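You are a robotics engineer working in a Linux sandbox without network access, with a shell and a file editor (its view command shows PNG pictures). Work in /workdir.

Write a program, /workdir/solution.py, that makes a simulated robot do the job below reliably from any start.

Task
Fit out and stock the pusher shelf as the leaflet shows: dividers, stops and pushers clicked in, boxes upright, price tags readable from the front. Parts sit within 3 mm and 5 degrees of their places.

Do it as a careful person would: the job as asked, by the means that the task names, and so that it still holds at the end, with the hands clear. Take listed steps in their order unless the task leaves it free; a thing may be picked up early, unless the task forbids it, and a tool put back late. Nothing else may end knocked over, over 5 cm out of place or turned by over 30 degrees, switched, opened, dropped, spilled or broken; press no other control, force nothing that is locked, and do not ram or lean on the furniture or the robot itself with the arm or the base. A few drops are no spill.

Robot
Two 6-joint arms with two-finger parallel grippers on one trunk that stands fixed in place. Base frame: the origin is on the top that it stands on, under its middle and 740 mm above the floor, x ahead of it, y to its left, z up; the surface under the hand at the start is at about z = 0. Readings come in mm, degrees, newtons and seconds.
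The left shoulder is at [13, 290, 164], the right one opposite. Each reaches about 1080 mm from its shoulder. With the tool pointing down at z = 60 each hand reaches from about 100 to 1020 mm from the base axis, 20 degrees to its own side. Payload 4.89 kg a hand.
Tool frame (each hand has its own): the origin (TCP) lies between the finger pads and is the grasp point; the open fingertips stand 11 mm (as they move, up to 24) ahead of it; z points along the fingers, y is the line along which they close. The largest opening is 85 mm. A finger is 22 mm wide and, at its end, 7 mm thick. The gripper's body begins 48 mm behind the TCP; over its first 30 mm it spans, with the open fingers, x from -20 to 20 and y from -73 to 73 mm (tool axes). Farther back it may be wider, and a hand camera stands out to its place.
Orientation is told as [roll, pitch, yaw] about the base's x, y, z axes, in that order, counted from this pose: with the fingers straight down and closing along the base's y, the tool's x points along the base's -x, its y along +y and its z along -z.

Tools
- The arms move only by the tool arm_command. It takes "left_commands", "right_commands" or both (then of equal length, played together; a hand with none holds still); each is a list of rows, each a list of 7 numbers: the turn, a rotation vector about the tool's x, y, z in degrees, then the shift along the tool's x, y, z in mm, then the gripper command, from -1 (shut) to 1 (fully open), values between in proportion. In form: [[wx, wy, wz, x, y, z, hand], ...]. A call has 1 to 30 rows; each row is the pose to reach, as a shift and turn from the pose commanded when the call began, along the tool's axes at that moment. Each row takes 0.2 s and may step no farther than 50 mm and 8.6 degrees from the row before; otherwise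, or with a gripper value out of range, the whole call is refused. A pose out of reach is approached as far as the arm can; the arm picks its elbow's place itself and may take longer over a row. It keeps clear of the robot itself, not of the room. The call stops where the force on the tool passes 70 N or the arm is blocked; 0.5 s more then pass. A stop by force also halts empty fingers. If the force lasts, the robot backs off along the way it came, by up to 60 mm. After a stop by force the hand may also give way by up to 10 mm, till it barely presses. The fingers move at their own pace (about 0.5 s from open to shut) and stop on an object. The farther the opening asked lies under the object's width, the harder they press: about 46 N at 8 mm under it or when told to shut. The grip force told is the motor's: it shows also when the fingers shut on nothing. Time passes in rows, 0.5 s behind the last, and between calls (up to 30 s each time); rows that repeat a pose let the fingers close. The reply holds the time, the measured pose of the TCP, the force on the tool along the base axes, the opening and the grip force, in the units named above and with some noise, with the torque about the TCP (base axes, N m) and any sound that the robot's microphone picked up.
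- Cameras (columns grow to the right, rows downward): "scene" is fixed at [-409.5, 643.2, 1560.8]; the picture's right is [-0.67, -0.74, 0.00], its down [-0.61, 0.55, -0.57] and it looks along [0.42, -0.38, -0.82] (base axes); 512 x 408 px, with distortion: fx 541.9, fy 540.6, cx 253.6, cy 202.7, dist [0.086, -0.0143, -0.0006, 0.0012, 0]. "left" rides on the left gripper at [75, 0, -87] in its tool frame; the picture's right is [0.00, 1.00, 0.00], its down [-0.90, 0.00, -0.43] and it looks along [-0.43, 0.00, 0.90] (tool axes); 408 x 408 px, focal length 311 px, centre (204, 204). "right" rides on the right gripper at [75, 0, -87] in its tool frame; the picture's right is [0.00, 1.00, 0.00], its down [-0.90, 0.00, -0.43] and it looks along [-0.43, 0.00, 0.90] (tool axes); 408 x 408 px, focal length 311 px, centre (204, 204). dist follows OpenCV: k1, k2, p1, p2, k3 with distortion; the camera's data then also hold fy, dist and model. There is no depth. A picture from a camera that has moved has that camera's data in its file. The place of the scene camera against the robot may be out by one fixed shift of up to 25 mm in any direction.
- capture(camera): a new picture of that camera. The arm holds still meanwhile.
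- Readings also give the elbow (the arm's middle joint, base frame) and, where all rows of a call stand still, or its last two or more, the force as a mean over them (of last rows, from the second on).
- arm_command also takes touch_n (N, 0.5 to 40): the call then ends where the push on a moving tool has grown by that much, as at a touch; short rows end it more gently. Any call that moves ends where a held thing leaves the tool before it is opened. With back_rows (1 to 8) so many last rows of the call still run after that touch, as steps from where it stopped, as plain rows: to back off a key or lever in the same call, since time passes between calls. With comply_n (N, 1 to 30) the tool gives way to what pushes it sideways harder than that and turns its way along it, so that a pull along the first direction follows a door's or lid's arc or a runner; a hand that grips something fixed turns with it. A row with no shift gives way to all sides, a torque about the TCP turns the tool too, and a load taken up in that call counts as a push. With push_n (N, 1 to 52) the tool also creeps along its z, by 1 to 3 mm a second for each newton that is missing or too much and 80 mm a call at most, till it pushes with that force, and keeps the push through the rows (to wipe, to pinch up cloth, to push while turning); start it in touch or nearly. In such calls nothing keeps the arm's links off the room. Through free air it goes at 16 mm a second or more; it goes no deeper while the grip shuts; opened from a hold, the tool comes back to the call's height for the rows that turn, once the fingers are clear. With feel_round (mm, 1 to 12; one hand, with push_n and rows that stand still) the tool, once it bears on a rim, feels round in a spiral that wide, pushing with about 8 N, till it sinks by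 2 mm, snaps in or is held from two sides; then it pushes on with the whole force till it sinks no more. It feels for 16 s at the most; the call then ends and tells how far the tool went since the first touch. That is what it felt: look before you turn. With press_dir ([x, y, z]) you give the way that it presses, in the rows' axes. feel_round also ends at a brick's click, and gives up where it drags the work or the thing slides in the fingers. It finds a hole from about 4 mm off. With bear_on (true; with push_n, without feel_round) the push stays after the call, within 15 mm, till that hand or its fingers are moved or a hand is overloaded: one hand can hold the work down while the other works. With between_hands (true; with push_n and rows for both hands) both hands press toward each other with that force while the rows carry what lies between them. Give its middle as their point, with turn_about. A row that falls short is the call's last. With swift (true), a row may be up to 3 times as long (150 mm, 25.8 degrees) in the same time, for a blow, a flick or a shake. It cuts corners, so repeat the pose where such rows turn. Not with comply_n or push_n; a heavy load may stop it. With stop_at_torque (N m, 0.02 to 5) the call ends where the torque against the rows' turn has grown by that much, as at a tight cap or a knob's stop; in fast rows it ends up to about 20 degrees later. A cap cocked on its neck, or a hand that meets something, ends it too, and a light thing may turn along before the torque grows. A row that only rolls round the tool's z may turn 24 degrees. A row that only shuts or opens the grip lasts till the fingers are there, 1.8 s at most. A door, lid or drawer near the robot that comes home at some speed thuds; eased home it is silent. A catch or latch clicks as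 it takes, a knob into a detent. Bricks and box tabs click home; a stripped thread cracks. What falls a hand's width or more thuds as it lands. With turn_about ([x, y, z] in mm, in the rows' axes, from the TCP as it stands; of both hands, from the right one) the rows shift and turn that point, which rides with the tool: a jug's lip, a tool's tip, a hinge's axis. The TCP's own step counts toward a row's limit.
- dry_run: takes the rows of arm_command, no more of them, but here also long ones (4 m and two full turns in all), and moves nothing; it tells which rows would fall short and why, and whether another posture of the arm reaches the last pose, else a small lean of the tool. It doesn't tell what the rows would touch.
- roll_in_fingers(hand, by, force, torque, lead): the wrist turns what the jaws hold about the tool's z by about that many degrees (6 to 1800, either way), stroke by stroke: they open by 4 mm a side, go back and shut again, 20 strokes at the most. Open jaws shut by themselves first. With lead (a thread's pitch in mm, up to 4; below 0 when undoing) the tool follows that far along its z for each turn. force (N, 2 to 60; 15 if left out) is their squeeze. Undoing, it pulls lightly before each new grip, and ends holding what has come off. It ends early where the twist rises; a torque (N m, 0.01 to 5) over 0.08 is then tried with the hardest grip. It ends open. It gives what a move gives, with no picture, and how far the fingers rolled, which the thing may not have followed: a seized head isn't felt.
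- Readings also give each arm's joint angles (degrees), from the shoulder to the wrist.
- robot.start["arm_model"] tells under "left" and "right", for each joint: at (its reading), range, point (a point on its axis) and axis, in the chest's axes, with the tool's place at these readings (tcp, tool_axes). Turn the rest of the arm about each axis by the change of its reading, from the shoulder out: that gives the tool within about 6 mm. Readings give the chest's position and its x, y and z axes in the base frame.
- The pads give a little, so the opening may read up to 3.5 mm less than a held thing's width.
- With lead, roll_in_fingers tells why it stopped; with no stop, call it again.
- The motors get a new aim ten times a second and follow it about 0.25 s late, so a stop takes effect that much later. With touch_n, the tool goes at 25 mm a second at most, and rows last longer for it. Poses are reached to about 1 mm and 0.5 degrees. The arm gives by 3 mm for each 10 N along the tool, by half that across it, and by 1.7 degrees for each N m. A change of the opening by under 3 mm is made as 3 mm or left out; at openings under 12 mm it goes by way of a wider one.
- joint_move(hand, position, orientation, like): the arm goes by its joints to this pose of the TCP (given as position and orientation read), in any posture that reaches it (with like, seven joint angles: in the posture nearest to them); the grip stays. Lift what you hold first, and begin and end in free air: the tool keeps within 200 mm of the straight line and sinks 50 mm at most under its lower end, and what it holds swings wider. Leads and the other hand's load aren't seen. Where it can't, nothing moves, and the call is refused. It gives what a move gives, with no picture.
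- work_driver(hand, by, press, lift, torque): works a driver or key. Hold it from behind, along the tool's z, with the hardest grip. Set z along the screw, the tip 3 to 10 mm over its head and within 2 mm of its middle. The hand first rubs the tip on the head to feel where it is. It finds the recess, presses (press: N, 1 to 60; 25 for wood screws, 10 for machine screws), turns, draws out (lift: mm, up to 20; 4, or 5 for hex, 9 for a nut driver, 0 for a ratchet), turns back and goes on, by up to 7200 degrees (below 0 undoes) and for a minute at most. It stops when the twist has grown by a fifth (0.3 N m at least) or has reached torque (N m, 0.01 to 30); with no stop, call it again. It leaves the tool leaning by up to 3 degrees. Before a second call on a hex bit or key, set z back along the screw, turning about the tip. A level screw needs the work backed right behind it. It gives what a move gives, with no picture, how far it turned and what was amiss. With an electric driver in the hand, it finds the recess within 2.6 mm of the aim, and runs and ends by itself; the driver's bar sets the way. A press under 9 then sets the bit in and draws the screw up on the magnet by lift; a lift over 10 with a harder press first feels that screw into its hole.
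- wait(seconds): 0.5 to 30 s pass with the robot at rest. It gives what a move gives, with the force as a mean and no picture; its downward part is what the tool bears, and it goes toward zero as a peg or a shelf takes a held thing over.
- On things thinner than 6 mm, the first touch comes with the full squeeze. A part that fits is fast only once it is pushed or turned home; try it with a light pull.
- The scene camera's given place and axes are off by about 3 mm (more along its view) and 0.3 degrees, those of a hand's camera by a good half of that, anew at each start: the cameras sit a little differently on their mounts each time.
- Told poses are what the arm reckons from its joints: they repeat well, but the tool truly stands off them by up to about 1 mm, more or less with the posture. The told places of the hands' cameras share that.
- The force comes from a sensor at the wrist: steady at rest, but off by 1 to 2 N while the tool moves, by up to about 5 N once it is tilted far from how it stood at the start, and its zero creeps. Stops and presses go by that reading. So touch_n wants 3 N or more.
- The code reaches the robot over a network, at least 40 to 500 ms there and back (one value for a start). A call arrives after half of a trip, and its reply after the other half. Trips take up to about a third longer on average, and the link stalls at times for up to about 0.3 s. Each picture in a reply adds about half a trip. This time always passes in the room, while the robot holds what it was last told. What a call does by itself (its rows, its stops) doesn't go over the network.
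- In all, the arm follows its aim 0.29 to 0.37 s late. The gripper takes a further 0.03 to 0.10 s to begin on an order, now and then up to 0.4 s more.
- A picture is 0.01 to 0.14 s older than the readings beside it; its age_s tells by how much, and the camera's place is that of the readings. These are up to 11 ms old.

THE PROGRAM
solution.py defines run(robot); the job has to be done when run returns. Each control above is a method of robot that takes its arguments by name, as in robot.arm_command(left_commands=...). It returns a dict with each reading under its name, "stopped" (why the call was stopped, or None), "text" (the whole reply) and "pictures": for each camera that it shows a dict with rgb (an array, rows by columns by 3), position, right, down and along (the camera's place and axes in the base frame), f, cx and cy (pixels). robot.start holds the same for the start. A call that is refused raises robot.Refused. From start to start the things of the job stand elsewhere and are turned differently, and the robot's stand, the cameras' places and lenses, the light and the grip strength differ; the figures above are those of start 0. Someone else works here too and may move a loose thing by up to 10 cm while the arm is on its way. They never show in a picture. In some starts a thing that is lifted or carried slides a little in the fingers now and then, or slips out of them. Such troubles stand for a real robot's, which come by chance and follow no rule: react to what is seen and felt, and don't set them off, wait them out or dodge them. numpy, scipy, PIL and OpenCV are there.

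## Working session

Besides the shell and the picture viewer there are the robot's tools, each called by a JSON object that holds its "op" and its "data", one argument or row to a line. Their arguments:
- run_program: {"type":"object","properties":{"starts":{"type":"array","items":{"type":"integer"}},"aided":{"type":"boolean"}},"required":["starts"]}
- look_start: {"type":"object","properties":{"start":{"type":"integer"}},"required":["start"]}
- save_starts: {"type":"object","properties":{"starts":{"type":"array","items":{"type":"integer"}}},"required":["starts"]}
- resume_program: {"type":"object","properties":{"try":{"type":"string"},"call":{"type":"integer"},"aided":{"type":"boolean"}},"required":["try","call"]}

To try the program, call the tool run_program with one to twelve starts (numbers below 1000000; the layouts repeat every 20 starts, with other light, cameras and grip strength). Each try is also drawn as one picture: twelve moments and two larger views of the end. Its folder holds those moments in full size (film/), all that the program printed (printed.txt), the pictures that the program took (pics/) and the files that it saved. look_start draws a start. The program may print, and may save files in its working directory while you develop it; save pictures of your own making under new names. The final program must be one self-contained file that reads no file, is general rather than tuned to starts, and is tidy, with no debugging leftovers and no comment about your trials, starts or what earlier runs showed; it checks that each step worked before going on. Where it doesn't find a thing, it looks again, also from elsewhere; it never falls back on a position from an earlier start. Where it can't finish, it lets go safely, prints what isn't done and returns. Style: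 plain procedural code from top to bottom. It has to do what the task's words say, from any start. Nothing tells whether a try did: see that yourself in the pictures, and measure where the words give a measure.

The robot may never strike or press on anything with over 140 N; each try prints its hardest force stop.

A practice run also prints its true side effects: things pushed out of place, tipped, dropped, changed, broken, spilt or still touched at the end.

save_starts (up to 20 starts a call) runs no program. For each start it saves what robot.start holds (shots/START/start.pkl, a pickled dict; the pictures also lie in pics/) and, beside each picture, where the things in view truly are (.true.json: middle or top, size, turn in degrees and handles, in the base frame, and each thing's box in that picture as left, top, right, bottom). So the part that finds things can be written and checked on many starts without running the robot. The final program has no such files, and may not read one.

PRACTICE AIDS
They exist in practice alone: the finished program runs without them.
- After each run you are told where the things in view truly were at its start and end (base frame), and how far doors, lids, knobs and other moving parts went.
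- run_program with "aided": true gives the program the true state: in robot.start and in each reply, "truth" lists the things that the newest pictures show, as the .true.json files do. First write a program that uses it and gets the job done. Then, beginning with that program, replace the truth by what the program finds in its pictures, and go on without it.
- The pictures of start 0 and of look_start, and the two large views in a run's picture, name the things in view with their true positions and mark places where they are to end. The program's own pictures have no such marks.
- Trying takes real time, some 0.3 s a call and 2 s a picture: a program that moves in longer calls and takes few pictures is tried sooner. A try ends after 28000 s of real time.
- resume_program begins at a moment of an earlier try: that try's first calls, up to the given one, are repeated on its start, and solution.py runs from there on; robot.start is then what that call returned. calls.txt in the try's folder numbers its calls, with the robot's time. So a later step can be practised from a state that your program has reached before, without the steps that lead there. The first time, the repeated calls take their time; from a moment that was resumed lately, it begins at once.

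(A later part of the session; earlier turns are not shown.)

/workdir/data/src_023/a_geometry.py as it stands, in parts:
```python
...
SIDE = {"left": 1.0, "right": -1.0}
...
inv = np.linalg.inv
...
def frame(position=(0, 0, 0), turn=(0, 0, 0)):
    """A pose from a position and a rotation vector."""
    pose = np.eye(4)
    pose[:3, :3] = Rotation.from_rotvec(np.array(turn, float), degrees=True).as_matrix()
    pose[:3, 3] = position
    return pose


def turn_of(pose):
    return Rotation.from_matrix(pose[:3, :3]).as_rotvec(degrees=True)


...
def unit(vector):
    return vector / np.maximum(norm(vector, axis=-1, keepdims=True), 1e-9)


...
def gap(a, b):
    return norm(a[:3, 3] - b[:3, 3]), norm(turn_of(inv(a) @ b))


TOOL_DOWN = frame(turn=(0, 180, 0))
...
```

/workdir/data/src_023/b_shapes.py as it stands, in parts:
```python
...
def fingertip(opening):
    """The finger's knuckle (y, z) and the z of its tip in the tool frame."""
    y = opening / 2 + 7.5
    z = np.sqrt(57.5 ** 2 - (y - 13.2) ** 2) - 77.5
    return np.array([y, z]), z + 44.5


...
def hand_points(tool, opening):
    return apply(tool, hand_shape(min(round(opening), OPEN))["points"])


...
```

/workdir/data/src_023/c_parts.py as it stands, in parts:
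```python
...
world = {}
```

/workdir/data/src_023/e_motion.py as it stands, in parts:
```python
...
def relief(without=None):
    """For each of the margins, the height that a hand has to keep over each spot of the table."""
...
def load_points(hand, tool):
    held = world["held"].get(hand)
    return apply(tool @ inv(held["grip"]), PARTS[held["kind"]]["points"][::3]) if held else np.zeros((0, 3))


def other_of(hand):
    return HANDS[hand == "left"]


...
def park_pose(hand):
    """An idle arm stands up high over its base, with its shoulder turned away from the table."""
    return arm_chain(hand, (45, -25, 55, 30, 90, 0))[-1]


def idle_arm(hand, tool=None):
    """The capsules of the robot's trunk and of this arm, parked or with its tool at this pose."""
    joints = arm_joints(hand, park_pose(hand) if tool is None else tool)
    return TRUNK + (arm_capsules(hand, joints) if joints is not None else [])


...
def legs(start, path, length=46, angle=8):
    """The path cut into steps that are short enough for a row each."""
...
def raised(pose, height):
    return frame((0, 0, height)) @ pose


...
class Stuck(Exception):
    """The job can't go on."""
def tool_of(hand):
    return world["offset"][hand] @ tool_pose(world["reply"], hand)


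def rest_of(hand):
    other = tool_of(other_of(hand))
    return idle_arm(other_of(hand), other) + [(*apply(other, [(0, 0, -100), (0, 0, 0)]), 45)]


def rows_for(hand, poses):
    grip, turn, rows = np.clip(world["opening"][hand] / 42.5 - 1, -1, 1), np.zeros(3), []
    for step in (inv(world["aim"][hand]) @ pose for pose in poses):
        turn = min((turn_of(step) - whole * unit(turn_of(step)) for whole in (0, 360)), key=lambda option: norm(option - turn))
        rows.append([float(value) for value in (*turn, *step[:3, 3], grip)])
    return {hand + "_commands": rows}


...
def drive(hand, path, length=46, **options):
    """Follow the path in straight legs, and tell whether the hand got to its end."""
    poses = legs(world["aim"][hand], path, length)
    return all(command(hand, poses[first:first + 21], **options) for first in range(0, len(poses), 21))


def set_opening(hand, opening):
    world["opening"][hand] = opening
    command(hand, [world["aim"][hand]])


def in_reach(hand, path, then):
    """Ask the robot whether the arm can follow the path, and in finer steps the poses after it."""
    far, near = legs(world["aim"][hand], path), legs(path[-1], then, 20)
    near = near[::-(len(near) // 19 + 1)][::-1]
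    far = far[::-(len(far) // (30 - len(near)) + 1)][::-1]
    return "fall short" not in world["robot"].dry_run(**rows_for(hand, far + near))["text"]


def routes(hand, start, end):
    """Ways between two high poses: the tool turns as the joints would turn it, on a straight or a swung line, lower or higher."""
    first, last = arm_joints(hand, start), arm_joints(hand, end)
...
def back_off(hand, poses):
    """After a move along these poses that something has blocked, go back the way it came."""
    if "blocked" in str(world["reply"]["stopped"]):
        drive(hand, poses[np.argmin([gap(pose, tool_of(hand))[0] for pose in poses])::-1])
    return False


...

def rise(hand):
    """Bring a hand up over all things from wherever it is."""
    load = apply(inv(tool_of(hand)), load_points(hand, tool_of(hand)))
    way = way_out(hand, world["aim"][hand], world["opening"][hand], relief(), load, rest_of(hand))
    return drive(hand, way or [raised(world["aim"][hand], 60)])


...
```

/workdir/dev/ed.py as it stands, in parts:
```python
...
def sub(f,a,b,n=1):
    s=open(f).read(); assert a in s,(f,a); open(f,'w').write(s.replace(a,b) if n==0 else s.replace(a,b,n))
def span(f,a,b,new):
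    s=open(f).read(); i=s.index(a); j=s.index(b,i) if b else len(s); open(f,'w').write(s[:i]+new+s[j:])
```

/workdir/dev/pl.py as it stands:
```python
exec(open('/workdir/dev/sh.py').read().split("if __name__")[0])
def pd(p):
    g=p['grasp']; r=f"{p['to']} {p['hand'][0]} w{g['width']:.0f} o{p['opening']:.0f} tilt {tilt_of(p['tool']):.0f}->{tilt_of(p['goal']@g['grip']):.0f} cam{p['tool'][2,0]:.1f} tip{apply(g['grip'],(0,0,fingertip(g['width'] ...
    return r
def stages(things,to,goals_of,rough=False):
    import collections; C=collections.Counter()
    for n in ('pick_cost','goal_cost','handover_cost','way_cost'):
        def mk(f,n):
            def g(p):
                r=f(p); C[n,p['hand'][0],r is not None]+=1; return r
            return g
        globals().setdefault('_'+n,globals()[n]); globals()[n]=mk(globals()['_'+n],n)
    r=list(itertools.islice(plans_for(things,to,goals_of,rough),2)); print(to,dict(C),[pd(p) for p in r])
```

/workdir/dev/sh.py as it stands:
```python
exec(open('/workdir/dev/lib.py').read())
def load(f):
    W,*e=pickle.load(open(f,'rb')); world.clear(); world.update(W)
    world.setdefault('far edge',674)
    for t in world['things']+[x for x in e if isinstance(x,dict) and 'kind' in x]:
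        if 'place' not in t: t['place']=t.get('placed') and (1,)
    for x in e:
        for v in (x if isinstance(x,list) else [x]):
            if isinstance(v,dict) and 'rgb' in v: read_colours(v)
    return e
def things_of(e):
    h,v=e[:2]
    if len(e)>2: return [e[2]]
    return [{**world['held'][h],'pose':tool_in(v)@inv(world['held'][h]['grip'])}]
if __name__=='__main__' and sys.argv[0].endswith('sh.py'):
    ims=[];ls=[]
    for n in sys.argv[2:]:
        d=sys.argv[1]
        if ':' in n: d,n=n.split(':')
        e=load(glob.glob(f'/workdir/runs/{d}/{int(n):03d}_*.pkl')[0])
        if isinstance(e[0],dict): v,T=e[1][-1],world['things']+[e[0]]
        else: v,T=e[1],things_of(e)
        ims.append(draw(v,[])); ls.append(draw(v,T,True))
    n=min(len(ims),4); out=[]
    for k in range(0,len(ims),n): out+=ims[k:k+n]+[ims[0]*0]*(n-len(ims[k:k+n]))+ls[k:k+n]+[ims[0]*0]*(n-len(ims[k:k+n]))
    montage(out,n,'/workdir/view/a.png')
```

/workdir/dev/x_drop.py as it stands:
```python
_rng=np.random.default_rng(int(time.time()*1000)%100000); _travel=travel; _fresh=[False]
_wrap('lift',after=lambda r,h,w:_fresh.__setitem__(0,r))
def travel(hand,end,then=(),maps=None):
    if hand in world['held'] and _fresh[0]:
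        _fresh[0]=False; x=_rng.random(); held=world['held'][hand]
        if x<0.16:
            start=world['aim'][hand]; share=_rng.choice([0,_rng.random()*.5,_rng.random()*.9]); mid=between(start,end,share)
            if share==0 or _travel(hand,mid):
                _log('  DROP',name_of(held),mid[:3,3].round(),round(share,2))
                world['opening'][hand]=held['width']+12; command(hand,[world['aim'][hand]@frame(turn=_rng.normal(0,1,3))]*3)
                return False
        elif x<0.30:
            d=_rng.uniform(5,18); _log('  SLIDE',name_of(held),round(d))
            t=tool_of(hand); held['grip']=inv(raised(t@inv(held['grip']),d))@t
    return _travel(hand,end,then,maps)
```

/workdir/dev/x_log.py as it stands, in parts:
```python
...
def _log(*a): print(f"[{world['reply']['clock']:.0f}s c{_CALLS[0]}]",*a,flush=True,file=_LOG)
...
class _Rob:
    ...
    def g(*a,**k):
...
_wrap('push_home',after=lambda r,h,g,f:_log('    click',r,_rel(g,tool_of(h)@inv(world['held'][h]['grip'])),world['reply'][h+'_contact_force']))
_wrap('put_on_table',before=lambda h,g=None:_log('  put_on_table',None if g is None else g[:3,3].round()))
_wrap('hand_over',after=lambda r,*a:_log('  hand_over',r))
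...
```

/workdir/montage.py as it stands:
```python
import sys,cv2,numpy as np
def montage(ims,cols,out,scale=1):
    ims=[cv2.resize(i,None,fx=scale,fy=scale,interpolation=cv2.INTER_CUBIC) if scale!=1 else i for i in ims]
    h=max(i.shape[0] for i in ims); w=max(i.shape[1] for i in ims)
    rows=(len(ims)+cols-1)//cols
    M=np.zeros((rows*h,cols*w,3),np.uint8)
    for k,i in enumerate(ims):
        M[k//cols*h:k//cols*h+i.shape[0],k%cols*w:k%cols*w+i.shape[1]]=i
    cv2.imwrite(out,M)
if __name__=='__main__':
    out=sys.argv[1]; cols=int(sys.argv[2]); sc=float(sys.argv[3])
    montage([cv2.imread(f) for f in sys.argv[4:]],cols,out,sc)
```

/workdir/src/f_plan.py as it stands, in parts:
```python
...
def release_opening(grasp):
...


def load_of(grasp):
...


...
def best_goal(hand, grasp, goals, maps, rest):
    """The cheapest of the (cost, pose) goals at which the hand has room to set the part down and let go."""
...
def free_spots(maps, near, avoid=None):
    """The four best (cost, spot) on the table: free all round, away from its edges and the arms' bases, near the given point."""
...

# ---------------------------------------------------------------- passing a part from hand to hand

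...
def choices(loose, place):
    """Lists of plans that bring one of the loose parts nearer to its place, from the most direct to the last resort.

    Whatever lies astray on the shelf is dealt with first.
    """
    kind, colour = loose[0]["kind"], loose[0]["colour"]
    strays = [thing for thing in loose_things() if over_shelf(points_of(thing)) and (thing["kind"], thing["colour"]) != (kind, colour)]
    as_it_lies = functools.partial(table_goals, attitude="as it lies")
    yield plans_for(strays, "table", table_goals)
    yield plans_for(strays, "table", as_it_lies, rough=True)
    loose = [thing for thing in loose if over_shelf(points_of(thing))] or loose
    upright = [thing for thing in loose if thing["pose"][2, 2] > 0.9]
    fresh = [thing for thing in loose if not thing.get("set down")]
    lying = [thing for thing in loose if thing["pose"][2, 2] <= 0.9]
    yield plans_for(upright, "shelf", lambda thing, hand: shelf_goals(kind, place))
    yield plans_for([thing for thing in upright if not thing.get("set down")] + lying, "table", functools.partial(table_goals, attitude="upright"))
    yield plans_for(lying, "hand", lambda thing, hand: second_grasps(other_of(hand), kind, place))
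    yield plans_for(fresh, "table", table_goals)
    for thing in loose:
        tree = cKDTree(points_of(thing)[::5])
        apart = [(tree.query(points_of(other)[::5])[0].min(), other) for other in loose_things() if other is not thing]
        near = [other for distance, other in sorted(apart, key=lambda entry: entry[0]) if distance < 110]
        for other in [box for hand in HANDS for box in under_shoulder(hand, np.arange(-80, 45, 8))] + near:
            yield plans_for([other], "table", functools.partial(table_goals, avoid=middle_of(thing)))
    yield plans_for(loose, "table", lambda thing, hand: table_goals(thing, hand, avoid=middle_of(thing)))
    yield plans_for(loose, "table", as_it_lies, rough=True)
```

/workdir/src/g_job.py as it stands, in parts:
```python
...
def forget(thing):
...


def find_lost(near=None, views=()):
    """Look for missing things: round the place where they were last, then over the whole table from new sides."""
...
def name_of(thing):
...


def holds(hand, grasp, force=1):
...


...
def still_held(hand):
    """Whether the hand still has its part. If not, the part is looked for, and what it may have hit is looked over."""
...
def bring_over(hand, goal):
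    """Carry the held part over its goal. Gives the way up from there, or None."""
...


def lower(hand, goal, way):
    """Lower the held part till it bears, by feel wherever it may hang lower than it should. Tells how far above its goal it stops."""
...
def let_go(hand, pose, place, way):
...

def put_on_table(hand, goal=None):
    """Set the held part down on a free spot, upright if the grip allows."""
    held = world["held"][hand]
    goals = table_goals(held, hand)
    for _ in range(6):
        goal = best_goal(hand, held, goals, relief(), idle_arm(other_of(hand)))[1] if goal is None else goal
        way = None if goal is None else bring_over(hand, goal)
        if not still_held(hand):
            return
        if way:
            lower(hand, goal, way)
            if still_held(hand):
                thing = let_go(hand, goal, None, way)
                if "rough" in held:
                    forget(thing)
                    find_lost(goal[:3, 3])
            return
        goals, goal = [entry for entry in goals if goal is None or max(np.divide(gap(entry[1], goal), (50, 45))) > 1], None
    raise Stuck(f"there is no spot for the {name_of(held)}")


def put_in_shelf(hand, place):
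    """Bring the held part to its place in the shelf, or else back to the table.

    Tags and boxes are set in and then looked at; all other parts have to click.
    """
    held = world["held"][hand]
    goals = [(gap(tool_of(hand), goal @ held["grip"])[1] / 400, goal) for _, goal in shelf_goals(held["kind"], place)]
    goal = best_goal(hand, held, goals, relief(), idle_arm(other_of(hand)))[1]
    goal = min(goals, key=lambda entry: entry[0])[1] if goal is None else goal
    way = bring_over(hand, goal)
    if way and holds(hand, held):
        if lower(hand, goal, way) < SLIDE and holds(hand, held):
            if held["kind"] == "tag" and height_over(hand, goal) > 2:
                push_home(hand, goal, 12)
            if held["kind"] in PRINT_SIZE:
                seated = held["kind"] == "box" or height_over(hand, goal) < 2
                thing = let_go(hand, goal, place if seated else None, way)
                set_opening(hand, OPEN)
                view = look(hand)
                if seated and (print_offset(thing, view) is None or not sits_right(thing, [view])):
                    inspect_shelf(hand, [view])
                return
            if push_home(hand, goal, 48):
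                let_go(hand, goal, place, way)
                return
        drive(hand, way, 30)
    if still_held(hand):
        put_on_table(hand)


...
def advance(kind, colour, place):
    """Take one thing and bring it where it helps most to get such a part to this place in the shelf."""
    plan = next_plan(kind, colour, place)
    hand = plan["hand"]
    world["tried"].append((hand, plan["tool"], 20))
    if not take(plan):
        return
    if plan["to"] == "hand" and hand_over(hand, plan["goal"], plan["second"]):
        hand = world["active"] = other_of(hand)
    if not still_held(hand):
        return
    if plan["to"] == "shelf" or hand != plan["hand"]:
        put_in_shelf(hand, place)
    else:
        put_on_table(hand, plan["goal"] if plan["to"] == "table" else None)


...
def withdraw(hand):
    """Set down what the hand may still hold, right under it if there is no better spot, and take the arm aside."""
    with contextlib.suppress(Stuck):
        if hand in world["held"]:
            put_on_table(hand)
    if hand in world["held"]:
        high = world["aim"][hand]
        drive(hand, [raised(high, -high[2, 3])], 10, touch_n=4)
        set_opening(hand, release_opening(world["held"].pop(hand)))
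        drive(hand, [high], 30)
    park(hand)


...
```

```bash
cd /workdir; cp -r src data/src_024; cat > /tmp/e1.py <<'E'
exec(open('/workdir/dev/ed.py').read())
sub(E,'''    return "fall short" not in world["robot"].dry_run(**rows_for(hand, far + near))["text"]
''','''    try:
        return "fall short" not in world["robot"].dry_run(**rows_for(hand, far + near))["text"]
    except world["robot"].Refused:
        return False
''')
span(E,'def travel(','def rise(','''def clear_routes(hand, start, end, maps):
    clear = functools.partial(path_is_clear, hand, opening=world["opening"][hand], maps=maps, rest=rest_of(hand))
    return (path for path in routes(hand, start, end) if clear(start, path)) if clear(end, [end]) else ()


def travel(hand, end, then=(), maps=None):
    """Go to a high pose through free air, by a detour if need be, provided that the poses to follow are in reach as well."""
    start, maps = world["aim"][hand], maps or relief()
    detours = (there + on for via in (frame((400, SIDE[hand] * 330, 340)) @ TOOL_DOWN, park_pose(hand))
               for on, there in zip(clear_routes(hand, via, end, maps), itertools.islice(clear_routes(hand, start, via, maps), 1)))
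    for path in itertools.islice(itertools.chain(clear_routes(hand, start, end, maps), detours), 3):
        if in_reach(hand, path, then):
            return drive(hand, path) or back_off(hand, [start] + legs(start, path))
    return False


''')
sub(E,'''        rise(hand)
        travel(hand, frame((400, SIDE[hand] * 330, 340)) @ TOOL_DOWN)
''','''        rise(hand)
''')
sub(F,'''# ---------------------------------------------------------------- passing a part''','''def hanging_goals(held, hand):
    """Poses on the freest spots of the table with the fingers straight down, however the held part then lies."""
    height = max(load_of(held)[:, 2].max(), fingertip(0)[1] + 3)
    return [(cost, frame((*spot, height), (0, 0, yaw)) @ TOOL_DOWN @ inv(held["grip"]))
            for cost, spot in free_spots(relief(), (330, SIDE[hand] * 300)) for yaw in range(0, 360, 45)]


def best_goals(hand, goals_of):
    """Up to five unlike goals for the part in the hand, the best first."""
    held = world["held"][hand]
    goals = goals_of(held, hand)
    for _ in range(5):
        goal = best_goal(hand, held, goals, relief(), idle_arm(other_of(hand)))[1]
        if goal is None:
            return
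        yield goal
        goals = [entry for entry in goals if max(np.divide(gap(entry[1], goal), (50, 45))) > 1]


# ---------------------------------------------------------------- passing a part''')
sub(F,'''if distance < 110]''','''if distance < (40 if other.get("set down") else 110)]''')
span(G,'def put_on_table(','def put_in_shelf(','''def put_on_table(hand, planned=()):
    """Set the held part down on a free spot: as planned, else upright if the grip allows, at worst just as it hangs."""
    held = world["held"][hand]
    resting = itertools.chain(planned, best_goals(hand, table_goals))
    for goals, may_turn in ((resting, "rough" in held), (best_goals(hand, hanging_goals), True)):
        for goal in goals:
            way = bring_over(hand, goal)
            if way and holds(hand, held):
                lower(hand, goal, way)
            if not still_held(hand):
                return
            if way:
                thing = let_go(hand, goal, None, way)
                if may_turn:
                    forget(thing)
                    find_lost(goal[:3, 3])
                return
    raise Stuck(f"there is no spot for the {name_of(held)}")


''')
sub(G,'''put_on_table(hand, plan["goal"] if plan["to"] == "table" else None)''','''put_on_table(hand, [plan["goal"]] if plan["to"] == "table" else [])''')
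sub(G,'''        drive(hand, [raised(high, -high[2, 3])], 10, touch_n=4)
        set_opening(hand, release_opening(world["held"].pop(hand)))
''','''        if not drive(hand, [raised(high, -high[2, 3])], 10, touch_n=4):
            set_opening(hand, release_opening(world["held"].pop(hand)))
''')
sub(G,'''right under it if there is no better spot''','''on what is right under it if there is no better spot''')
sub(L,'''lambda h,g=None:_log('  put_on_table',None if g is None else g[:3,3].round()))''','''lambda h,g=():_log('  put_on_table',g[0][:3,3].round() if g else None))''')
sub('/workdir/dev/x_drop.py','''t=tool_of(hand); held['grip']=inv(raised(t@inv(held['grip']),d))@t''','''t=tool_of(hand); held['grip']=held['grip']@frame(-d*unit(t[2,:3]*(1,0,1)))''')
E
python3 /tmp/e1.py; cat dev/ed.py; sed -n '/^def clear_routes/,/^def look(/p' src/e_motion.py
```

```text
A,B,C,D,E,F,G=['/workdir/src/'+x for x in 'a_geometry.py b_shapes.py c_parts.py d_vision.py e_motion.py f_plan.py g_job.py'.split()]
L='/workdir/dev/x_log.py'
def sub(f,a,b,n=1):
    s=open(f).read(); assert a in s,(f,a); open(f,'w').write(s.replace(a,b) if n==0 else s.replace(a,b,n))
def span(f,a,b,new):
    s=open(f).read(); i=s.index(a); j=s.index(b,i) if b else len(s); open(f,'w').write(s[:i]+new+s[j:])
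def clear_routes(hand, start, end, maps):
    clear = functools.partial(path_is_clear, hand, opening=world["opening"][hand], maps=maps, rest=rest_of(hand))
    return (path for path in routes(hand, start, end) if clear(start, path)) if clear(end, [end]) else ()


def travel(hand, end, then=(), maps=None):
    """Go to a high pose through free air, by a detour if need be, provided that the poses to follow are in reach as well."""
    start, maps = world["aim"][hand], maps or relief()
    detours = (there + on for via in (frame((400, SIDE[hand] * 330, 340)) @ TOOL_DOWN, park_pose(hand))
               for on, there in zip(clear_routes(hand, via, end, maps), itertools.islice(clear_routes(hand, start, via, maps), 1)))
    for path in itertools.islice(itertools.chain(clear_routes(hand, start, end, maps), detours), 3):
        if in_reach(hand, path, then):
            return drive(hand, path) or back_off(hand, [start] + legs(start, path))
    return False


def rise(hand):
    """Bring a hand up over all things from wherever it is."""
    load = apply(inv(tool_of(hand)), load_points(hand, tool_of(hand)))
    way = way_out(hand, world["aim"][hand], world["opening"][hand], relief(), load, rest_of(hand))
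    return drive(hand, way or [raised(world["aim"][hand], 60)])


def park(hand):
    for _ in range(3):
        if gap(tool_of(hand), park_pose(hand))[0] < 10 or travel(hand, park_pose(hand)):
            return
        rise(hand)
    raise Stuck(f"the {hand} arm finds no way back to its side")


def look(hand):
```

```bash
cd /workdir; export OMP_NUM_THREADS=1 OPENBLAS_NUM_THREADS=1; python3 dev/build.py dev/x_log.py 2>&1 | tail -2; cat dev/build.py; cat > dev/t32.py <<'E'
exec(open('/workdir/dev/pl.py').read())
r=load('/workdir/runs/024_start6/004_slid.pkl'); world['failed']=[];world['refused']=[];world['tried']=[]
hand='left'; held=world['held'][hand]
print(list(best_goals(hand,table_goals)))
for g in best_goals(hand,hanging_goals):
    tool=g@held['grip']; print(tool[:3,3].round(), turn_of(tool).round(), load_points(hand,tool)[:,2].min(), hand_points(tool,7)[:,2].min())
import time
world['reply']={**world['reply']}
t=time.time()
end=raised(tool,160)
print([len(p) for p in clear_routes(hand,world['aim'][hand],end,relief())], time.time()-t)
E
cat dev/lib.py | head -20; python3 dev/t32.py
```

```text
                                     ~~~~^^^^^^^^^^^^^^^^^^^
FileNotFoundError: [Errno 2] No such file or directory: '/workdir/dev/dev/x_log.py'
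import glob,sys
s=''.join(open(f).read() for f in sorted(glob.glob('/workdir/src/*.py')))
for f in sys.argv[1:]: s+='\n\n'+open('/workdir/dev/'+f).read()
open('/workdir/solution.py','w').write(s); compile(s,'solution.py','exec'); print(len(s.splitlines()),'lines')
import pickle,sys,glob,json,time,os
sys.path.insert(0,'/workdir')
for _f in sorted(glob.glob('/workdir/src/*.py')): exec(compile(open(_f).read(),_f,'exec'))
from montage import montage
PAL=np.array([(40,0,40),(90,130,90),(255,255,255),(0,0,0),(0,0,255),(0,160,255),(0,255,0),(255,80,0),(130,130,130)],'u1')
def draw(view,things,label=False,scale=1):
    im=PAL[view['label']] if label else ((view['rgb'][...,::-1]/255.)**.8*255).astype('u1')
    im=cv2.resize(im,None,fx=scale,fy=scale,interpolation=cv2.INTER_CUBIC if not label else 0)
    for t in things:
        sol=t.get('solids') or PARTS[t['kind']]['solids']
        for b in sol:
            px=(np.clip(project(view,apply(t['pose'],b['corners'])),-3000,3000)+.5)*scale-.5
            cv2.polylines(im,[cv2.convexHull(np.round(px*8).astype('i4'))],True,(255,0,255),1,cv2.LINE_AA,3)
    return im[::-1,::-1].copy()
def desc(t):
    m=middle_of(t); P=t['pose']
    return f"{COLOUR_NAMES[t['colour']]} {t['kind']} ({m[0]:.1f},{m[1]:.1f},{m[2]:.1f}) yaw {np.degrees(np.arctan2(P[1,0],P[0,0])) if abs(P[2,0])<.7 else np.degrees(np.arctan2(-P[0,1],P[1,1])):.1f} tilt {np.degrees(np.arccos(np.clip(P[2,2],-1,1))):.0f} n{t.get('matched')} s{t.get('support',0):.2f}"
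def reset():
    world.clear(); world.update({'mount':{h:np.eye(4) for h in HANDS},'table colour':{},'shelf':NOWHERE,'offset':{h:np.eye(4) for h in HANDS},'things':[],'held':{}})
[]
[350. 320.  27.] [  0. 180.   0.] 4.262478487814885 2.7588831258176967
[350. 320.  27.] [-69. 166.   0.] 4.262478487814885 2.7588831258176967
[350. 320.  27.] [-166.   69.    0.] 4.262478487814885 2.7588831258176967
[350. 320.  27.] [166.  69.  -0.] 4.262478487814885 2.7588831258176967
[350. 320.  27.] [ 69. 166.  -0.] 4.262478487814885 2.7588831258176967
[] 0.8763973712921143
```

```bash
cd /workdir; python3 dev/build.py x_log.py
```

```text
1966 lines
```

{"op": "run_program", "data": {
  "starts": [43,44,46,47,48,49,51,55,57,58]
}}

```text
start 43: the program ran to its end; ended at 870 s after 492 calls; force stops 0; side effects: none; picture: runs/025_start43/film.png
truly, at the start (base frame, mm): mini zip bag box middle [315.0, -326.0, 45.0], turned -95.0 degrees; mini zip bag box middle [487.0, -286.0, 45.0], turned -81.0 degrees; red price tag middle [221.0, -452.0, 8.0], turned -67.0 degrees; ice cube bag box middle [389.0, -336.0, 45.0], turned -113.0 degrees; ice cube bag box middle [405.0, -431.0, 45.0], turned -7.0 degrees; bag clip box middle [307.0, -252.0, 45.0], turned -87.0 degrees; bag clip box middle [404.0, -251.0, 45.0], turned -114.0 degrees; shelf divider middle [188.0, 214.0, 27.0], turned -19.0 degrees; shelf divider middle [280.0, 218.0, 27.0], turned -7.0 degrees; shelf divider middle [438.0, 189.0, 27.0], turned -16.0 degrees; shelf divider middle [359.0, 217.0, 27.0], turned -12.0 degrees; front stop middle [259.0, 450.0, 18.0], turned -12.0 degrees; lane pusher middle [180.0, 336.0, 33.0], turned -102.0 degrees; front stop middle [394.0, 329.0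, 18.0], turned -16.0 degrees; lane pusher middle [289.0, 345.0, 33.0], turned -98.0 degrees; front stop middle [540.0, 273.0, 6.0], turned -160.0 degrees
truly, at the end (base frame, mm): mini zip bag box middle [296.0, 25.0, 73.0], turned -90.0 degrees; mini zip bag box middle [330.0, 24.0, 73.0], turned -90.0 degrees; red price tag middle [232.0, 25.0, 30.0], turned -90.0 degrees; ice cube bag box middle [330.0, -48.0, 73.0], turned -90.0 degrees; ice cube bag box middle [297.0, -49.0, 73.0], turned -90.0 degrees; blue price tag middle [232.0, -48.0, 30.0], turned -90.0 degrees; bag clip box middle [297.0, -119.0, 73.0], turned -90.0 degrees; bag clip box middle [329.0, -120.0, 73.0], turned -90.0 degrees; green price tag middle [232.0, -120.0, 30.0], turned -90.0 degrees; shelf divider middle [349.0, 60.0, 49.0], turned -90.0 degrees; shelf divider middle [349.0, -156.0, 49.0], turned -90.0 degrees; shelf divider middle [349.0, -84.0, 49.0], turned -90.0 degrees; shelf divider middle [349.0, -12.0, 49.0], turned -90.0 degrees; front stop middle [277.0, -48.0, 40.0], turned -90.0 degrees; lane pusher middle [370.0, -120.0, 55.0], turned -90.0 degrees; front stop middle [277.0, 24.0, 40.0], turned -90.0 degrees

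start 44: the program ran to its end; ended at 912 s after 533 calls; force stops 0; side effects: none; picture: runs/025_start44/film.png
truly, at the start (base frame, mm): mini zip bag box middle [275.0, -228.0, 45.0], turned -98.0 degrees; mini zip bag box middle [445.0, -181.0, 45.0], turned -91.0 degrees; red price tag middle [240.0, -363.0, 8.0], turned 55.0 degrees; ice cube bag box middle [345.0, -245.0, 45.0], turned -92.0 degrees; ice cube bag box middle [310.0, -376.0, 45.0], turned -104.0 degrees; blue price tag middle [164.0, -19.0, 8.0], turned -84.0 degrees; bag clip box middle [285.0, -149.0, 45.0], turned -90.0 degrees; bag clip box middle [388.0, -155.0, 45.0], turned -85.0 degrees; shelf divider middle [264.0, 300.0, 27.0], turned -5.0 degrees; shelf divider middle [337.0, 307.0, 27.0], turned -6.0 degrees; shelf divider middle [432.0, 316.0, 27.0], turned 14.0 degrees; front stop middle [165.0, 478.0, 18.0], turned -9.0 degrees; lane pusher middle [195.0, 421.0, 33.0], turned -81.0 degrees; front stop middle [251.0, 509.0, 18.0], turned 32.0 degrees; lane pusher middle [291.0, 449.0, 33.0], turned -95.0 degrees; front stop middle [347.0, 545.0, 18.0], turned 11.0 degrees
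truly, at the end (base frame, mm): mini zip bag box middle [295.0, 125.0, 73.0], turned -90.0 degrees; mini zip bag box middle [329.0, 125.0, 73.0], turned -90.0 degrees; red price tag middle [232.0, 124.0, 30.0], turned -90.0 degrees; ice cube bag box middle [296.0, 51.0, 73.0], turned -90.0 degrees; ice cube bag box middle [328.0, 53.0, 73.0], turned -90.0 degrees; blue price tag middle [232.0, 53.0, 30.0], turned -90.0 degrees; bag clip box middle [296.0, -19.0, 73.0], turned -90.0 degrees; bag clip box middle [329.0, -19.0, 73.0], turned -90.0 degrees; green price tag middle [232.0, -19.0, 30.0], turned -90.0 degrees; shelf divider middle [349.0, 88.0, 49.0], turned 90.0 degrees; shelf divider middle [349.0, 160.0, 49.0], turned -90.0 degrees; shelf divider middle [349.0, 16.0, 49.0], turned -90.0 degrees; shelf divider middle [349.0, -56.0, 49.0], turned 90.0 degrees; front stop middle [277.0, -20.0, 40.0], turned -90.0 degrees; lane pusher middle [370.0, -20.0, 55.0], turned -90.0 degrees; front stop middle [277.0, 52.0, 40.0], turned 90.0 degrees

start 46: the program ran to its end; ended at 973 s after 567 calls; force stops 0; side effects: none; picture: runs/025_start46/film.png
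truly, at the start (base frame, mm): mini zip bag box middle [157.0, -153.0, 45.0], turned 142.0 degrees; mini zip bag box middle [423.0, -266.0, 45.0], turned -87.0 degrees; red price tag middle [158.0, -343.0, 8.0], turned -171.0 degrees; ice cube bag box middle [306.0, -352.0, 45.0], turned -100.0 degrees; ice cube bag box middle [311.0, -234.0, 45.0], turned -77.0 degrees; blue price tag middle [142.0, -25.0, 8.0], turned -59.0 degrees; bag clip box middle [296.0, -135.0, 45.0], turned -87.0 degrees; bag clip box middle [410.0, -137.0, 45.0], turned -87.0 degrees; green price tag middle [157.0, -251.0, 8.0], turned -74.0 degrees; shelf divider middle [110.0, 207.0, 27.0], turned -37.0 degrees; shelf divider middle [268.0, 318.0, 27.0], turned 12.0 degrees; shelf divider middle [332.0, 302.0, 27.0], turned 2.0 degrees; shelf divider middle [426.0, 297.0, 27.0], turned 29.0 degrees; front stop middle [328.0, 544.0, 18.0], turned -12.0 degrees; lane pusher middle [177.0, 392.0, 33.0], turned -135.0 degrees; front stop middle [207.0, 515.0, 18.0], turned 3.0 degrees
truly, at the end (base frame, mm): mini zip bag box middle [295.0, 123.0, 73.0], turned 90.0 degrees; mini zip bag box middle [329.0, 125.0, 73.0], turned -90.0 degrees; red price tag middle [232.0, 124.0, 30.0], turned -91.0 degrees; ice cube bag box middle [328.0, 53.0, 73.0], turned -90.0 degrees; ice cube bag box middle [295.0, 53.0, 73.0], turned -90.0 degrees; blue price tag middle [232.0, 52.0, 30.0], turned -90.0 degrees; bag clip box middle [329.0, -21.0, 73.0], turned -90.0 degrees; bag clip box middle [296.0, -20.0, 73.0], turned -90.0 degrees; green price tag middle [232.0, -20.0, 30.0], turned -90.0 degrees; shelf divider middle [349.0, 160.0, 49.0], turned -90.0 degrees; shelf divider middle [349.0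, 88.0, 49.0], turned 90.0 degrees; shelf divider middle [349.0, 16.0, 49.0], turned 90.0 degrees; shelf divider middle [349.0, -56.0, 49.0], turned 90.0 degrees; front stop middle [277.0, 124.0, 40.0], turned -90.0 degrees; lane pusher middle [370.0, -20.0, 55.0], turned -90.0 degrees; front stop middle [277.0, -20.0, 40.0], turned 90.0 degrees
The white divider slipped out of the left hand.
The white divider slipped out of the right hand.

start 47: the program ran to its end; ended at 1345 s after 803 calls; force stops 0; side effects: push stop2 on the floor; picture: runs/025_start47/film.png
truly, at the start (base frame, mm): mini zip bag box middle [291.0, -384.0, 45.0], turned -76.0 degrees; mini zip bag box middle [464.0, -379.0, 45.0], turned -82.0 degrees; ice cube bag box middle [321.0, -545.0, 45.0], turned -88.0 degrees; ice cube bag box middle [440.0, -462.0, 45.0], turned -2.0 degrees; blue price tag middle [160.0, -252.0, 8.0], turned -77.0 degrees; bag clip box middle [278.0, -304.0, 45.0], turned -84.0 degrees; bag clip box middle [400.0, -303.0, 45.0], turned -64.0 degrees; shelf divider middle [126.0, 34.0, 27.0], turned 12.0 degrees; shelf divider middle [228.0, 154.0, 27.0], turned 35.0 degrees; shelf divider middle [332.0, 139.0, 5.0], turned -174.0 degrees; shelf divider middle [389.0, 160.0, 27.0], turned 2.0 degrees; front stop middle [202.0, 310.0, 6.0], turned 6.0 degrees; lane pusher middle [135.0, 266.0, 33.0], turned -89.0 degrees; front stop middle [292.0, 389.0, 18.0], turned 2.0 degrees; lane pusher middle [307.0, 279.0, 33.0], turned -101.0 degrees; front stop middle [498.0, 284.0, 6.0], turned -29.0 degrees
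truly, at the end (base frame, mm): mini zip bag box middle [291.0, -384.0, 45.0], turned -76.0 degrees; mini zip bag box middle [464.0, -379.0, 45.0], turned -82.0 degrees; red price tag middle [233.0, -26.0, 30.0], turned -90.0 degrees; ice cube bag box middle [321.0, -545.0, 45.0], turned -88.0 degrees; ice cube bag box middle [440.0, -462.0, 45.0], turned -2.0 degrees; blue price tag middle [232.0, -98.0, 30.0], turned -90.0 degrees; bag clip box middle [278.0, -304.0, 45.0], turned -84.0 degrees; bag clip box middle [400.0, -303.0, 45.0], turned -64.0 degrees; green price tag middle [232.0, -170.0, 30.0], turned -90.0 degrees; shelf divider middle [349.0, -62.0, 49.0], turned 90.0 degrees; shelf divider middle [349.0, -206.0, 49.0], turned 90.0 degrees; shelf divider middle [349.0, 10.0, 49.0], turned 90.0 degrees; shelf divider middle [349.0, -134.0, 49.0], turned 90.0 degrees; front stop middle [277.0, -98.0, 40.0], turned 90.0 degrees; lane pusher middle [135.0, 266.0, 33.0], turned -89.0 degrees; front stop middle [277.0, -26.0, 40.0], turned 90.0 degrees
The orange stop slipped out of the left hand.
The orange stop slipped out of the left hand.
Stopped: no orange stop can be found
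Not done: the orange stop -46 mm back and -72 mm left of the shelf's middle.
Not done: the red box -27 mm back and +72 mm left of the shelf's middle.
Not done: the green box -27 mm back and -72 mm left of the shelf's middle.
Not done: the blue box -27 mm back and +0 mm left of the shelf's middle.
Not done: the red box +6 mm back and +72 mm left of the shelf's middle.
Not done: the green box +6 mm back and -72 mm left of the shelf's middle.
Not done: the blue box +6 mm back and +0 mm left of the shelf's middle.
Not done: the black pusher +47 mm back and +72 mm left of the shelf's middle.
Not done: the black pusher +47 mm back and +0 mm left of the shelf's middle.
Not done: the black pusher +47 mm back and -72 mm left of the shelf's middle.

start 48: the program ran to its end; ended at 1001 s after 593 calls; force stops 0; side effects: none; picture: runs/025_start48/film.png
truly, at the start (base frame, mm): mini zip bag box middle [306.0, -396.0, 45.0], turned 42.0 degrees; mini zip bag box middle [380.0, -385.0, 45.0], turned -97.0 degrees; red price tag middle [159.0, -349.0, 8.0], turned -112.0 degrees; ice cube bag box middle [309.0, -502.0, 45.0], turned 6.0 degrees; ice cube bag box middle [394.0, -528.0, 45.0], turned -76.0 degrees; blue price tag middle [258.0, -290.0, 8.0], turned -84.0 degrees; bag clip box middle [321.0, -319.0, 45.0], turned -102.0 degrees; bag clip box middle [394.0, -296.0, 45.0], turned -78.0 degrees; green price tag middle [186.0, -429.0, 8.0], turned -74.0 degrees; shelf divider middle [241.0, 168.0, 27.0], turned -6.0 degrees; shelf divider middle [303.0, 169.0, 27.0], turned 6.0 degrees; shelf divider middle [494.0, 113.0, 27.0], turned -39.0 degrees; lane pusher middle [229.0, 287.0, 33.0], turned -90.0 degrees; front stop middle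 [306.0, 367.0, 18.0], turned -18.0 degrees; lane pusher middle [300.0, 293.0, 33.0], turned -89.0 degrees; front stop middle [448.0, 370.0, 18.0], turned -29.0 degrees
truly, at the end (base frame, mm): mini zip bag box middle [296.0, -25.0, 73.0], turned 90.0 degrees; mini zip bag box middle [329.0, -25.0, 73.0], turned -89.0 degrees; red price tag middle [232.0, -26.0, 30.0], turned -90.0 degrees; ice cube bag box middle [328.0, -98.0, 73.0], turned 90.0 degrees; ice cube bag box middle [296.0, -99.0, 73.0], turned -90.0 degrees; blue price tag middle [232.0, -98.0, 30.0], turned -90.0 degrees; bag clip box middle [330.0, -171.0, 73.0], turned -90.0 degrees; bag clip box middle [296.0, -170.0, 73.0], turned -90.0 degrees; green price tag middle [233.0, -170.0, 30.0], turned -90.0 degrees; shelf divider middle [349.0, 10.0, 49.0], turned 90.0 degrees; shelf divider middle [349.0, -134.0, 49.0], turned -90.0 degrees; shelf divider middle [349.0, -62.0, 49.0], turned 90.0 degrees; shelf divider middle [349.0, -206.0, 49.0], turned -90.0 degrees; front stop middle [277.0, -170.0, 40.0], turned -90.0 degrees; lane pusher middle [370.0, -170.0, 55.0], turned -90.0 degrees; front stop middle [277.0, -98.0, 40.0], turned -90.0 degrees
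A green box doesn't sit right and is put in again.

start 49: the program ran to its end; ended at 1170 s after 613 calls; force stops 0; side effects: none; picture: runs/025_start49/film.png
truly, at the start (base frame, mm): mini zip bag box middle [426.0, -131.0, 45.0], turned -100.0 degrees; mini zip bag box middle [465.0, -254.0, 45.0], turned -100.0 degrees; red price tag middle [299.0, -259.0, 8.0], turned -55.0 degrees; ice cube bag box middle [375.0, -257.0, 45.0], turned -107.0 degrees; ice cube bag box middle [451.0, -356.0, 45.0], turned -63.0 degrees; blue price tag middle [146.0, -106.0, 8.0], turned -72.0 degrees; bag clip box middle [277.0, -149.0, 45.0], turned -98.0 degrees; bag clip box middle [494.0, -127.0, 45.0], turned -120.0 degrees; green price tag middle [130.0, -265.0, 8.0], turned -149.0 degrees; shelf divider middle [101.0, 248.0, 27.0], turned 1.0 degrees; shelf divider middle [248.0, 310.0, 27.0], turned 16.0 degrees; shelf divider middle [328.0, 312.0, 27.0], turned -11.0 degrees; shelf divider middle [480.0, 204.0, 27.0], turned 2.0 degrees; lane pusher middle [315.0, 445.0, 33.0], turned -85.0 degrees; front stop middle [466.0, 502.0, 18.0], turned 16.0 degrees; lane pusher middle [409.0, 298.0, 33.0], turned -121.0 degrees
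truly, at the end (base frame, mm): mini zip bag box middle [329.0, 126.0, 73.0], turned -89.0 degrees; mini zip bag box middle [297.0, 124.0, 73.0], turned -90.0 degrees; red price tag middle [232.0, 124.0, 30.0], turned -90.0 degrees; ice cube bag box middle [330.0, 52.0, 73.0], turned -90.0 degrees; ice cube bag box middle [298.0, 53.0, 73.0], turned -90.0 degrees; blue price tag middle [231.0, 53.0, 30.0], turned -90.0 degrees; bag clip box middle [297.0, -20.0, 73.0], turned -90.0 degrees; bag clip box middle [330.0, -21.0, 73.0], turned -91.0 degrees; green price tag middle [232.0, -21.0, 30.0], turned -90.0 degrees; shelf divider middle [349.0, 88.0, 49.0], turned 90.0 degrees; shelf divider middle [349.0, 160.0, 49.0], turned 90.0 degrees; shelf divider middle [349.0, -56.0, 49.0], turned -90.0 degrees; shelf divider middle [349.0, 16.0, 49.0], turned 90.0 degrees; front stop middle [277.0, -20.0, 40.0], turned 90.0 degrees; lane pusher middle [370.0, -20.0, 55.0], turned -90.0 degrees; front stop middle [277.0, 124.0, 40.0], turned -90.0 degrees
The orange stop slipped out of the left hand.

start 51: the program ran to its end; ended at 1177 s after 621 calls; force stops 0; side effects: none; picture: runs/025_start51/film.png
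truly, at the start (base frame, mm): mini zip bag box middle [322.0, -252.0, 45.0], turned -103.0 degrees; mini zip bag box middle [404.0, -255.0, 45.0], turned -68.0 degrees; red price tag middle [228.0, -383.0, 8.0], turned -77.0 degrees; ice cube bag box middle [295.0, -374.0, 45.0], turned -126.0 degrees; ice cube bag box middle [432.0, -368.0, 45.0], turned -90.0 degrees; blue price tag middle [226.0, -142.0, 8.0], turned -104.0 degrees; bag clip box middle [295.0, -147.0, 45.0], turned 133.0 degrees; bag clip box middle [389.0, -130.0, 45.0], turned -113.0 degrees; green price tag middle [146.0, -262.0, 8.0], turned -4.0 degrees; shelf divider middle [239.0, 299.0, 27.0], turned 27.0 degrees; shelf divider middle [318.0, 307.0, 27.0], turned -4.0 degrees; shelf divider middle [405.0, 276.0, 27.0], turned -2.0 degrees; lane pusher middle [224.0, 435.0, 18.0], turned 62.0 degrees; front stop middle [372.0, 457.0, 18.0], turned 14.0 degrees; lane pusher middle [310.0, 447.0, 33.0], turned -97.0 degrees; front stop middle [444.0, 472.0, 18.0], turned 12.0 degrees
truly, at the end (base frame, mm): mini zip bag box middle [330.0, 125.0, 73.0], turned -90.0 degrees; mini zip bag box middle [296.0, 124.0, 73.0], turned -91.0 degrees; red price tag middle [232.0, 124.0, 30.0], turned -90.0 degrees; ice cube bag box middle [296.0, 52.0, 73.0], turned -90.0 degrees; ice cube bag box middle [329.0, 52.0, 73.0], turned -90.0 degrees; blue price tag middle [233.0, 53.0, 30.0], turned -90.0 degrees; bag clip box middle [296.0, -20.0, 73.0], turned 90.0 degrees; bag clip box middle [331.0, -20.0, 73.0], turned -90.0 degrees; green price tag middle [233.0, -19.0, 30.0], turned -90.0 degrees; shelf divider middle [349.0, 160.0, 49.0], turned -90.0 degrees; shelf divider middle [349.0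, 88.0, 49.0], turned 90.0 degrees; shelf divider middle [349.0, -56.0, 49.0], turned -90.0 degrees; shelf divider middle [349.0, 16.0, 49.0], turned -90.0 degrees; front stop middle [277.0, -20.0, 40.0], turned -90.0 degrees; lane pusher middle [370.0, -20.0, 55.0], turned -90.0 degrees; front stop middle [277.0, 52.0, 40.0], turned 90.0 degrees
The red box slipped out of the right hand.

start 55: the program ran to its end; ended at 1219 s after 744 calls; force stops 0; side effects: none; picture: runs/025_start55/film.png
truly, at the start (base frame, mm): mini zip bag box middle [301.0, -349.0, 45.0], turned -99.0 degrees; mini zip bag box middle [451.0, -301.0, 45.0], turned -69.0 degrees; red price tag middle [185.0, -425.0, 8.0], turned 86.0 degrees; ice cube bag box middle [429.0, -468.0, 45.0], turned -75.0 degrees; ice cube bag box middle [394.0, -387.0, 45.0], turned -93.0 degrees; bag clip box middle [286.0, -253.0, 45.0], turned -114.0 degrees; bag clip box middle [375.0, -231.0, 45.0], turned -37.0 degrees; shelf divider middle [168.0, 172.0, 27.0], turned -20.0 degrees; shelf divider middle [255.0, 205.0, 27.0], turned 7.0 degrees; shelf divider middle [311.0, 199.0, 27.0], turned 7.0 degrees; shelf divider middle [390.0, 223.0, 5.0], turned -19.0 degrees; front stop middle [270.0, 451.0, 18.0], turned 29.0 degrees; lane pusher middle [140.0, 307.0, 33.0], turned -97.0 degrees; front stop middle [310.0, 406.0, 18.0], turned 8.0 degrees; lane pusher middle [253.0, 330.0, 33.0], turned -60.0 degrees; front stop middle [389.0, 414.0, 6.0], turned -1.0 degrees
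truly, at the end (base frame, mm): mini zip bag box middle [297.0, 24.0, 73.0], turned -90.0 degrees; mini zip bag box middle [330.0, 24.0, 73.0], turned -90.0 degrees; red price tag middle [232.0, 24.0, 30.0], turned -90.0 degrees; ice cube bag box middle [330.0, -48.0, 73.0], turned -90.0 degrees; ice cube bag box middle [297.0, -48.0, 73.0], turned -90.0 degrees; blue price tag middle [233.0, -48.0, 30.0], turned -90.0 degrees; bag clip box middle [330.0, -120.0, 73.0], turned -92.0 degrees; bag clip box middle [297.0, -120.0, 73.0], turned -90.0 degrees; green price tag middle [232.0, -119.0, 30.0], turned -90.0 degrees; shelf divider middle [349.0, -156.0, 49.0], turned -90.0 degrees; shelf divider middle [349.0, -12.0, 49.0], turned 90.0 degrees; shelf divider middle [349.0, -84.0, 49.0], turned 90.0 degrees; shelf divider middle [349.0, 60.0, 49.0], turned 90.0 degrees; front stop middle [277.0, -48.0, 40.0], turned -90.0 degrees; lane pusher middle [370.0, -48.0, 55.0], turned -90.0 degrees; front stop middle [277.0, 24.0, 40.0], turned 90.0 degrees
The white divider slipped out of the left hand.
The orange stop slipped out of the left hand.
A red box doesn't sit right and is put in again.

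start 57: the program ran to its end; ended at 1006 s after 614 calls; force stops 0; side effects: none; picture: runs/025_start57/film.png
truly, at the start (base frame, mm): mini zip bag box middle [295.0, -328.0, 45.0], turned -103.0 degrees; mini zip bag box middle [411.0, -330.0, 45.0], turned -86.0 degrees; ice cube bag box middle [306.0, -464.0, 45.0], turned 16.0 degrees; ice cube bag box middle [395.0, -414.0, 45.0], turned -79.0 degrees; blue price tag middle [111.0, -199.0, 8.0], turned -74.0 degrees; bag clip box middle [313.0, -236.0, 45.0], turned -74.0 degrees; bag clip box middle [384.0, -247.0, 45.0], turned -97.0 degrees; green price tag middle [185.0, -320.0, 8.0], turned 175.0 degrees; shelf divider middle [203.0, 221.0, 27.0], turned 28.0 degrees; shelf divider middle [292.0, 217.0, 27.0], turned 3.0 degrees; shelf divider middle [329.0, 210.0, 27.0], turned 1.0 degrees; shelf divider middle [407.0, 206.0, 27.0], turned -18.0 degrees; front stop middle [221.0, 403.0, 18.0], turned 34.0 degrees; lane pusher middle [222.0, 342.0, 33.0], turned -74.0 degrees; front stop middle [285.0, 405.0, 18.0], turned -3.0 degrees; lane pusher middle [317.0, 340.0, 33.0], turned -92.0 degrees
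truly, at the end (base frame, mm): mini zip bag box middle [330.0, 25.0, 73.0], turned -90.0 degrees; mini zip bag box middle [297.0, 25.0, 73.0], turned -90.0 degrees; red price tag middle [233.0, 24.0, 30.0], turned -90.0 degrees; ice cube bag box middle [297.0, -48.0, 73.0], turned -90.0 degrees; ice cube bag box middle [329.0, -48.0, 73.0], turned -90.0 degrees; blue price tag middle [233.0, -48.0, 30.0], turned -90.0 degrees; bag clip box middle [296.0, -120.0, 73.0], turned -90.0 degrees; bag clip box middle [329.0, -120.0, 73.0], turned -90.0 degrees; green price tag middle [232.0, -120.0, 30.0], turned -90.0 degrees; shelf divider middle [349.0, -84.0, 49.0], turned 90.0 degrees; shelf divider middle [349.0, -12.0, 49.0], turned 90.0 degrees; shelf divider middle [349.0, 60.0, 49.0], turned 90.0 degrees; shelf divider middle [349.0, -156.0, 49.0], turned -90.0 degrees; front stop middle [277.0, -120.0, 40.0], turned 90.0 degrees; lane pusher middle [370.0, -120.0, 55.0], turned -90.0 degrees; front stop middle [277.0, -48.0, 40.0], turned -90.0 degrees

start 58: the program ran to its end; ended at 1189 s after 658 calls; force stops 0; side effects: none; picture: runs/025_start58/film.png
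truly, at the start (base frame, mm): mini zip bag box middle [302.0, -334.0, 45.0], turned -89.0 degrees; mini zip bag box middle [433.0, -345.0, 45.0], turned -69.0 degrees; red price tag middle [240.0, -436.0, 8.0], turned -12.0 degrees; ice cube bag box middle [316.0, -416.0, 45.0], turned -115.0 degrees; ice cube bag box middle [439.0, -428.0, 45.0], turned -112.0 degrees; blue price tag middle [112.0, -155.0, 8.0], turned -36.0 degrees; bag clip box middle [301.0, -231.0, 45.0], turned -54.0 degrees; bag clip box middle [370.0, -254.0, 45.0], turned -91.0 degrees; green price tag middle [214.0, -344.0, 8.0], turned -126.0 degrees; shelf divider middle [129.0, 163.0, 27.0], turned -17.0 degrees; shelf divider middle [247.0, 183.0, 27.0], turned 12.0 degrees; shelf divider middle [325.0, 215.0, 27.0], turned -5.0 degrees; shelf divider middle [383.0, 216.0, 27.0], turned -12.0 degrees; front stop middle [237.0, 469.0, 6.0], turned -134.0 degrees; lane pusher middle [176.0, 317.0, 18.0], turned 17.0 degrees; front stop middle [442.0, 345.0, 6.0], turned 78.0 degrees
truly, at the end (base frame, mm): mini zip bag box middle [330.0, 24.0, 73.0], turned -90.0 degrees; mini zip bag box middle [297.0, 25.0, 73.0], turned -91.0 degrees; red price tag middle [233.0, 25.0, 30.0], turned -90.0 degrees; ice cube bag box middle [297.0, -48.0, 73.0], turned -90.0 degrees; ice cube bag box middle [330.0, -47.0, 73.0], turned -90.0 degrees; blue price tag middle [233.0, -47.0, 30.0], turned -90.0 degrees; bag clip box middle [297.0, -119.0, 73.0], turned -90.0 degrees; bag clip box middle [330.0, -120.0, 73.0], turned 90.0 degrees; green price tag middle [233.0, -120.0, 30.0], turned -90.0 degrees; shelf divider middle [349.0, -84.0, 49.0], turned -90.0 degrees; shelf divider middle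 [349.0, -12.0, 49.0], turned 90.0 degrees; shelf divider middle [349.0, -156.0, 49.0], turned -90.0 degrees; shelf divider middle [349.0, 60.0, 49.0], turned -90.0 degrees; front stop middle [277.0, -120.0, 40.0], turned 90.0 degrees; lane pusher middle [370.0, -48.0, 55.0], turned -90.0 degrees; front stop middle [277.0, -48.0, 40.0], turned -90.0 degrees
The black pusher slipped out of the left hand.
```

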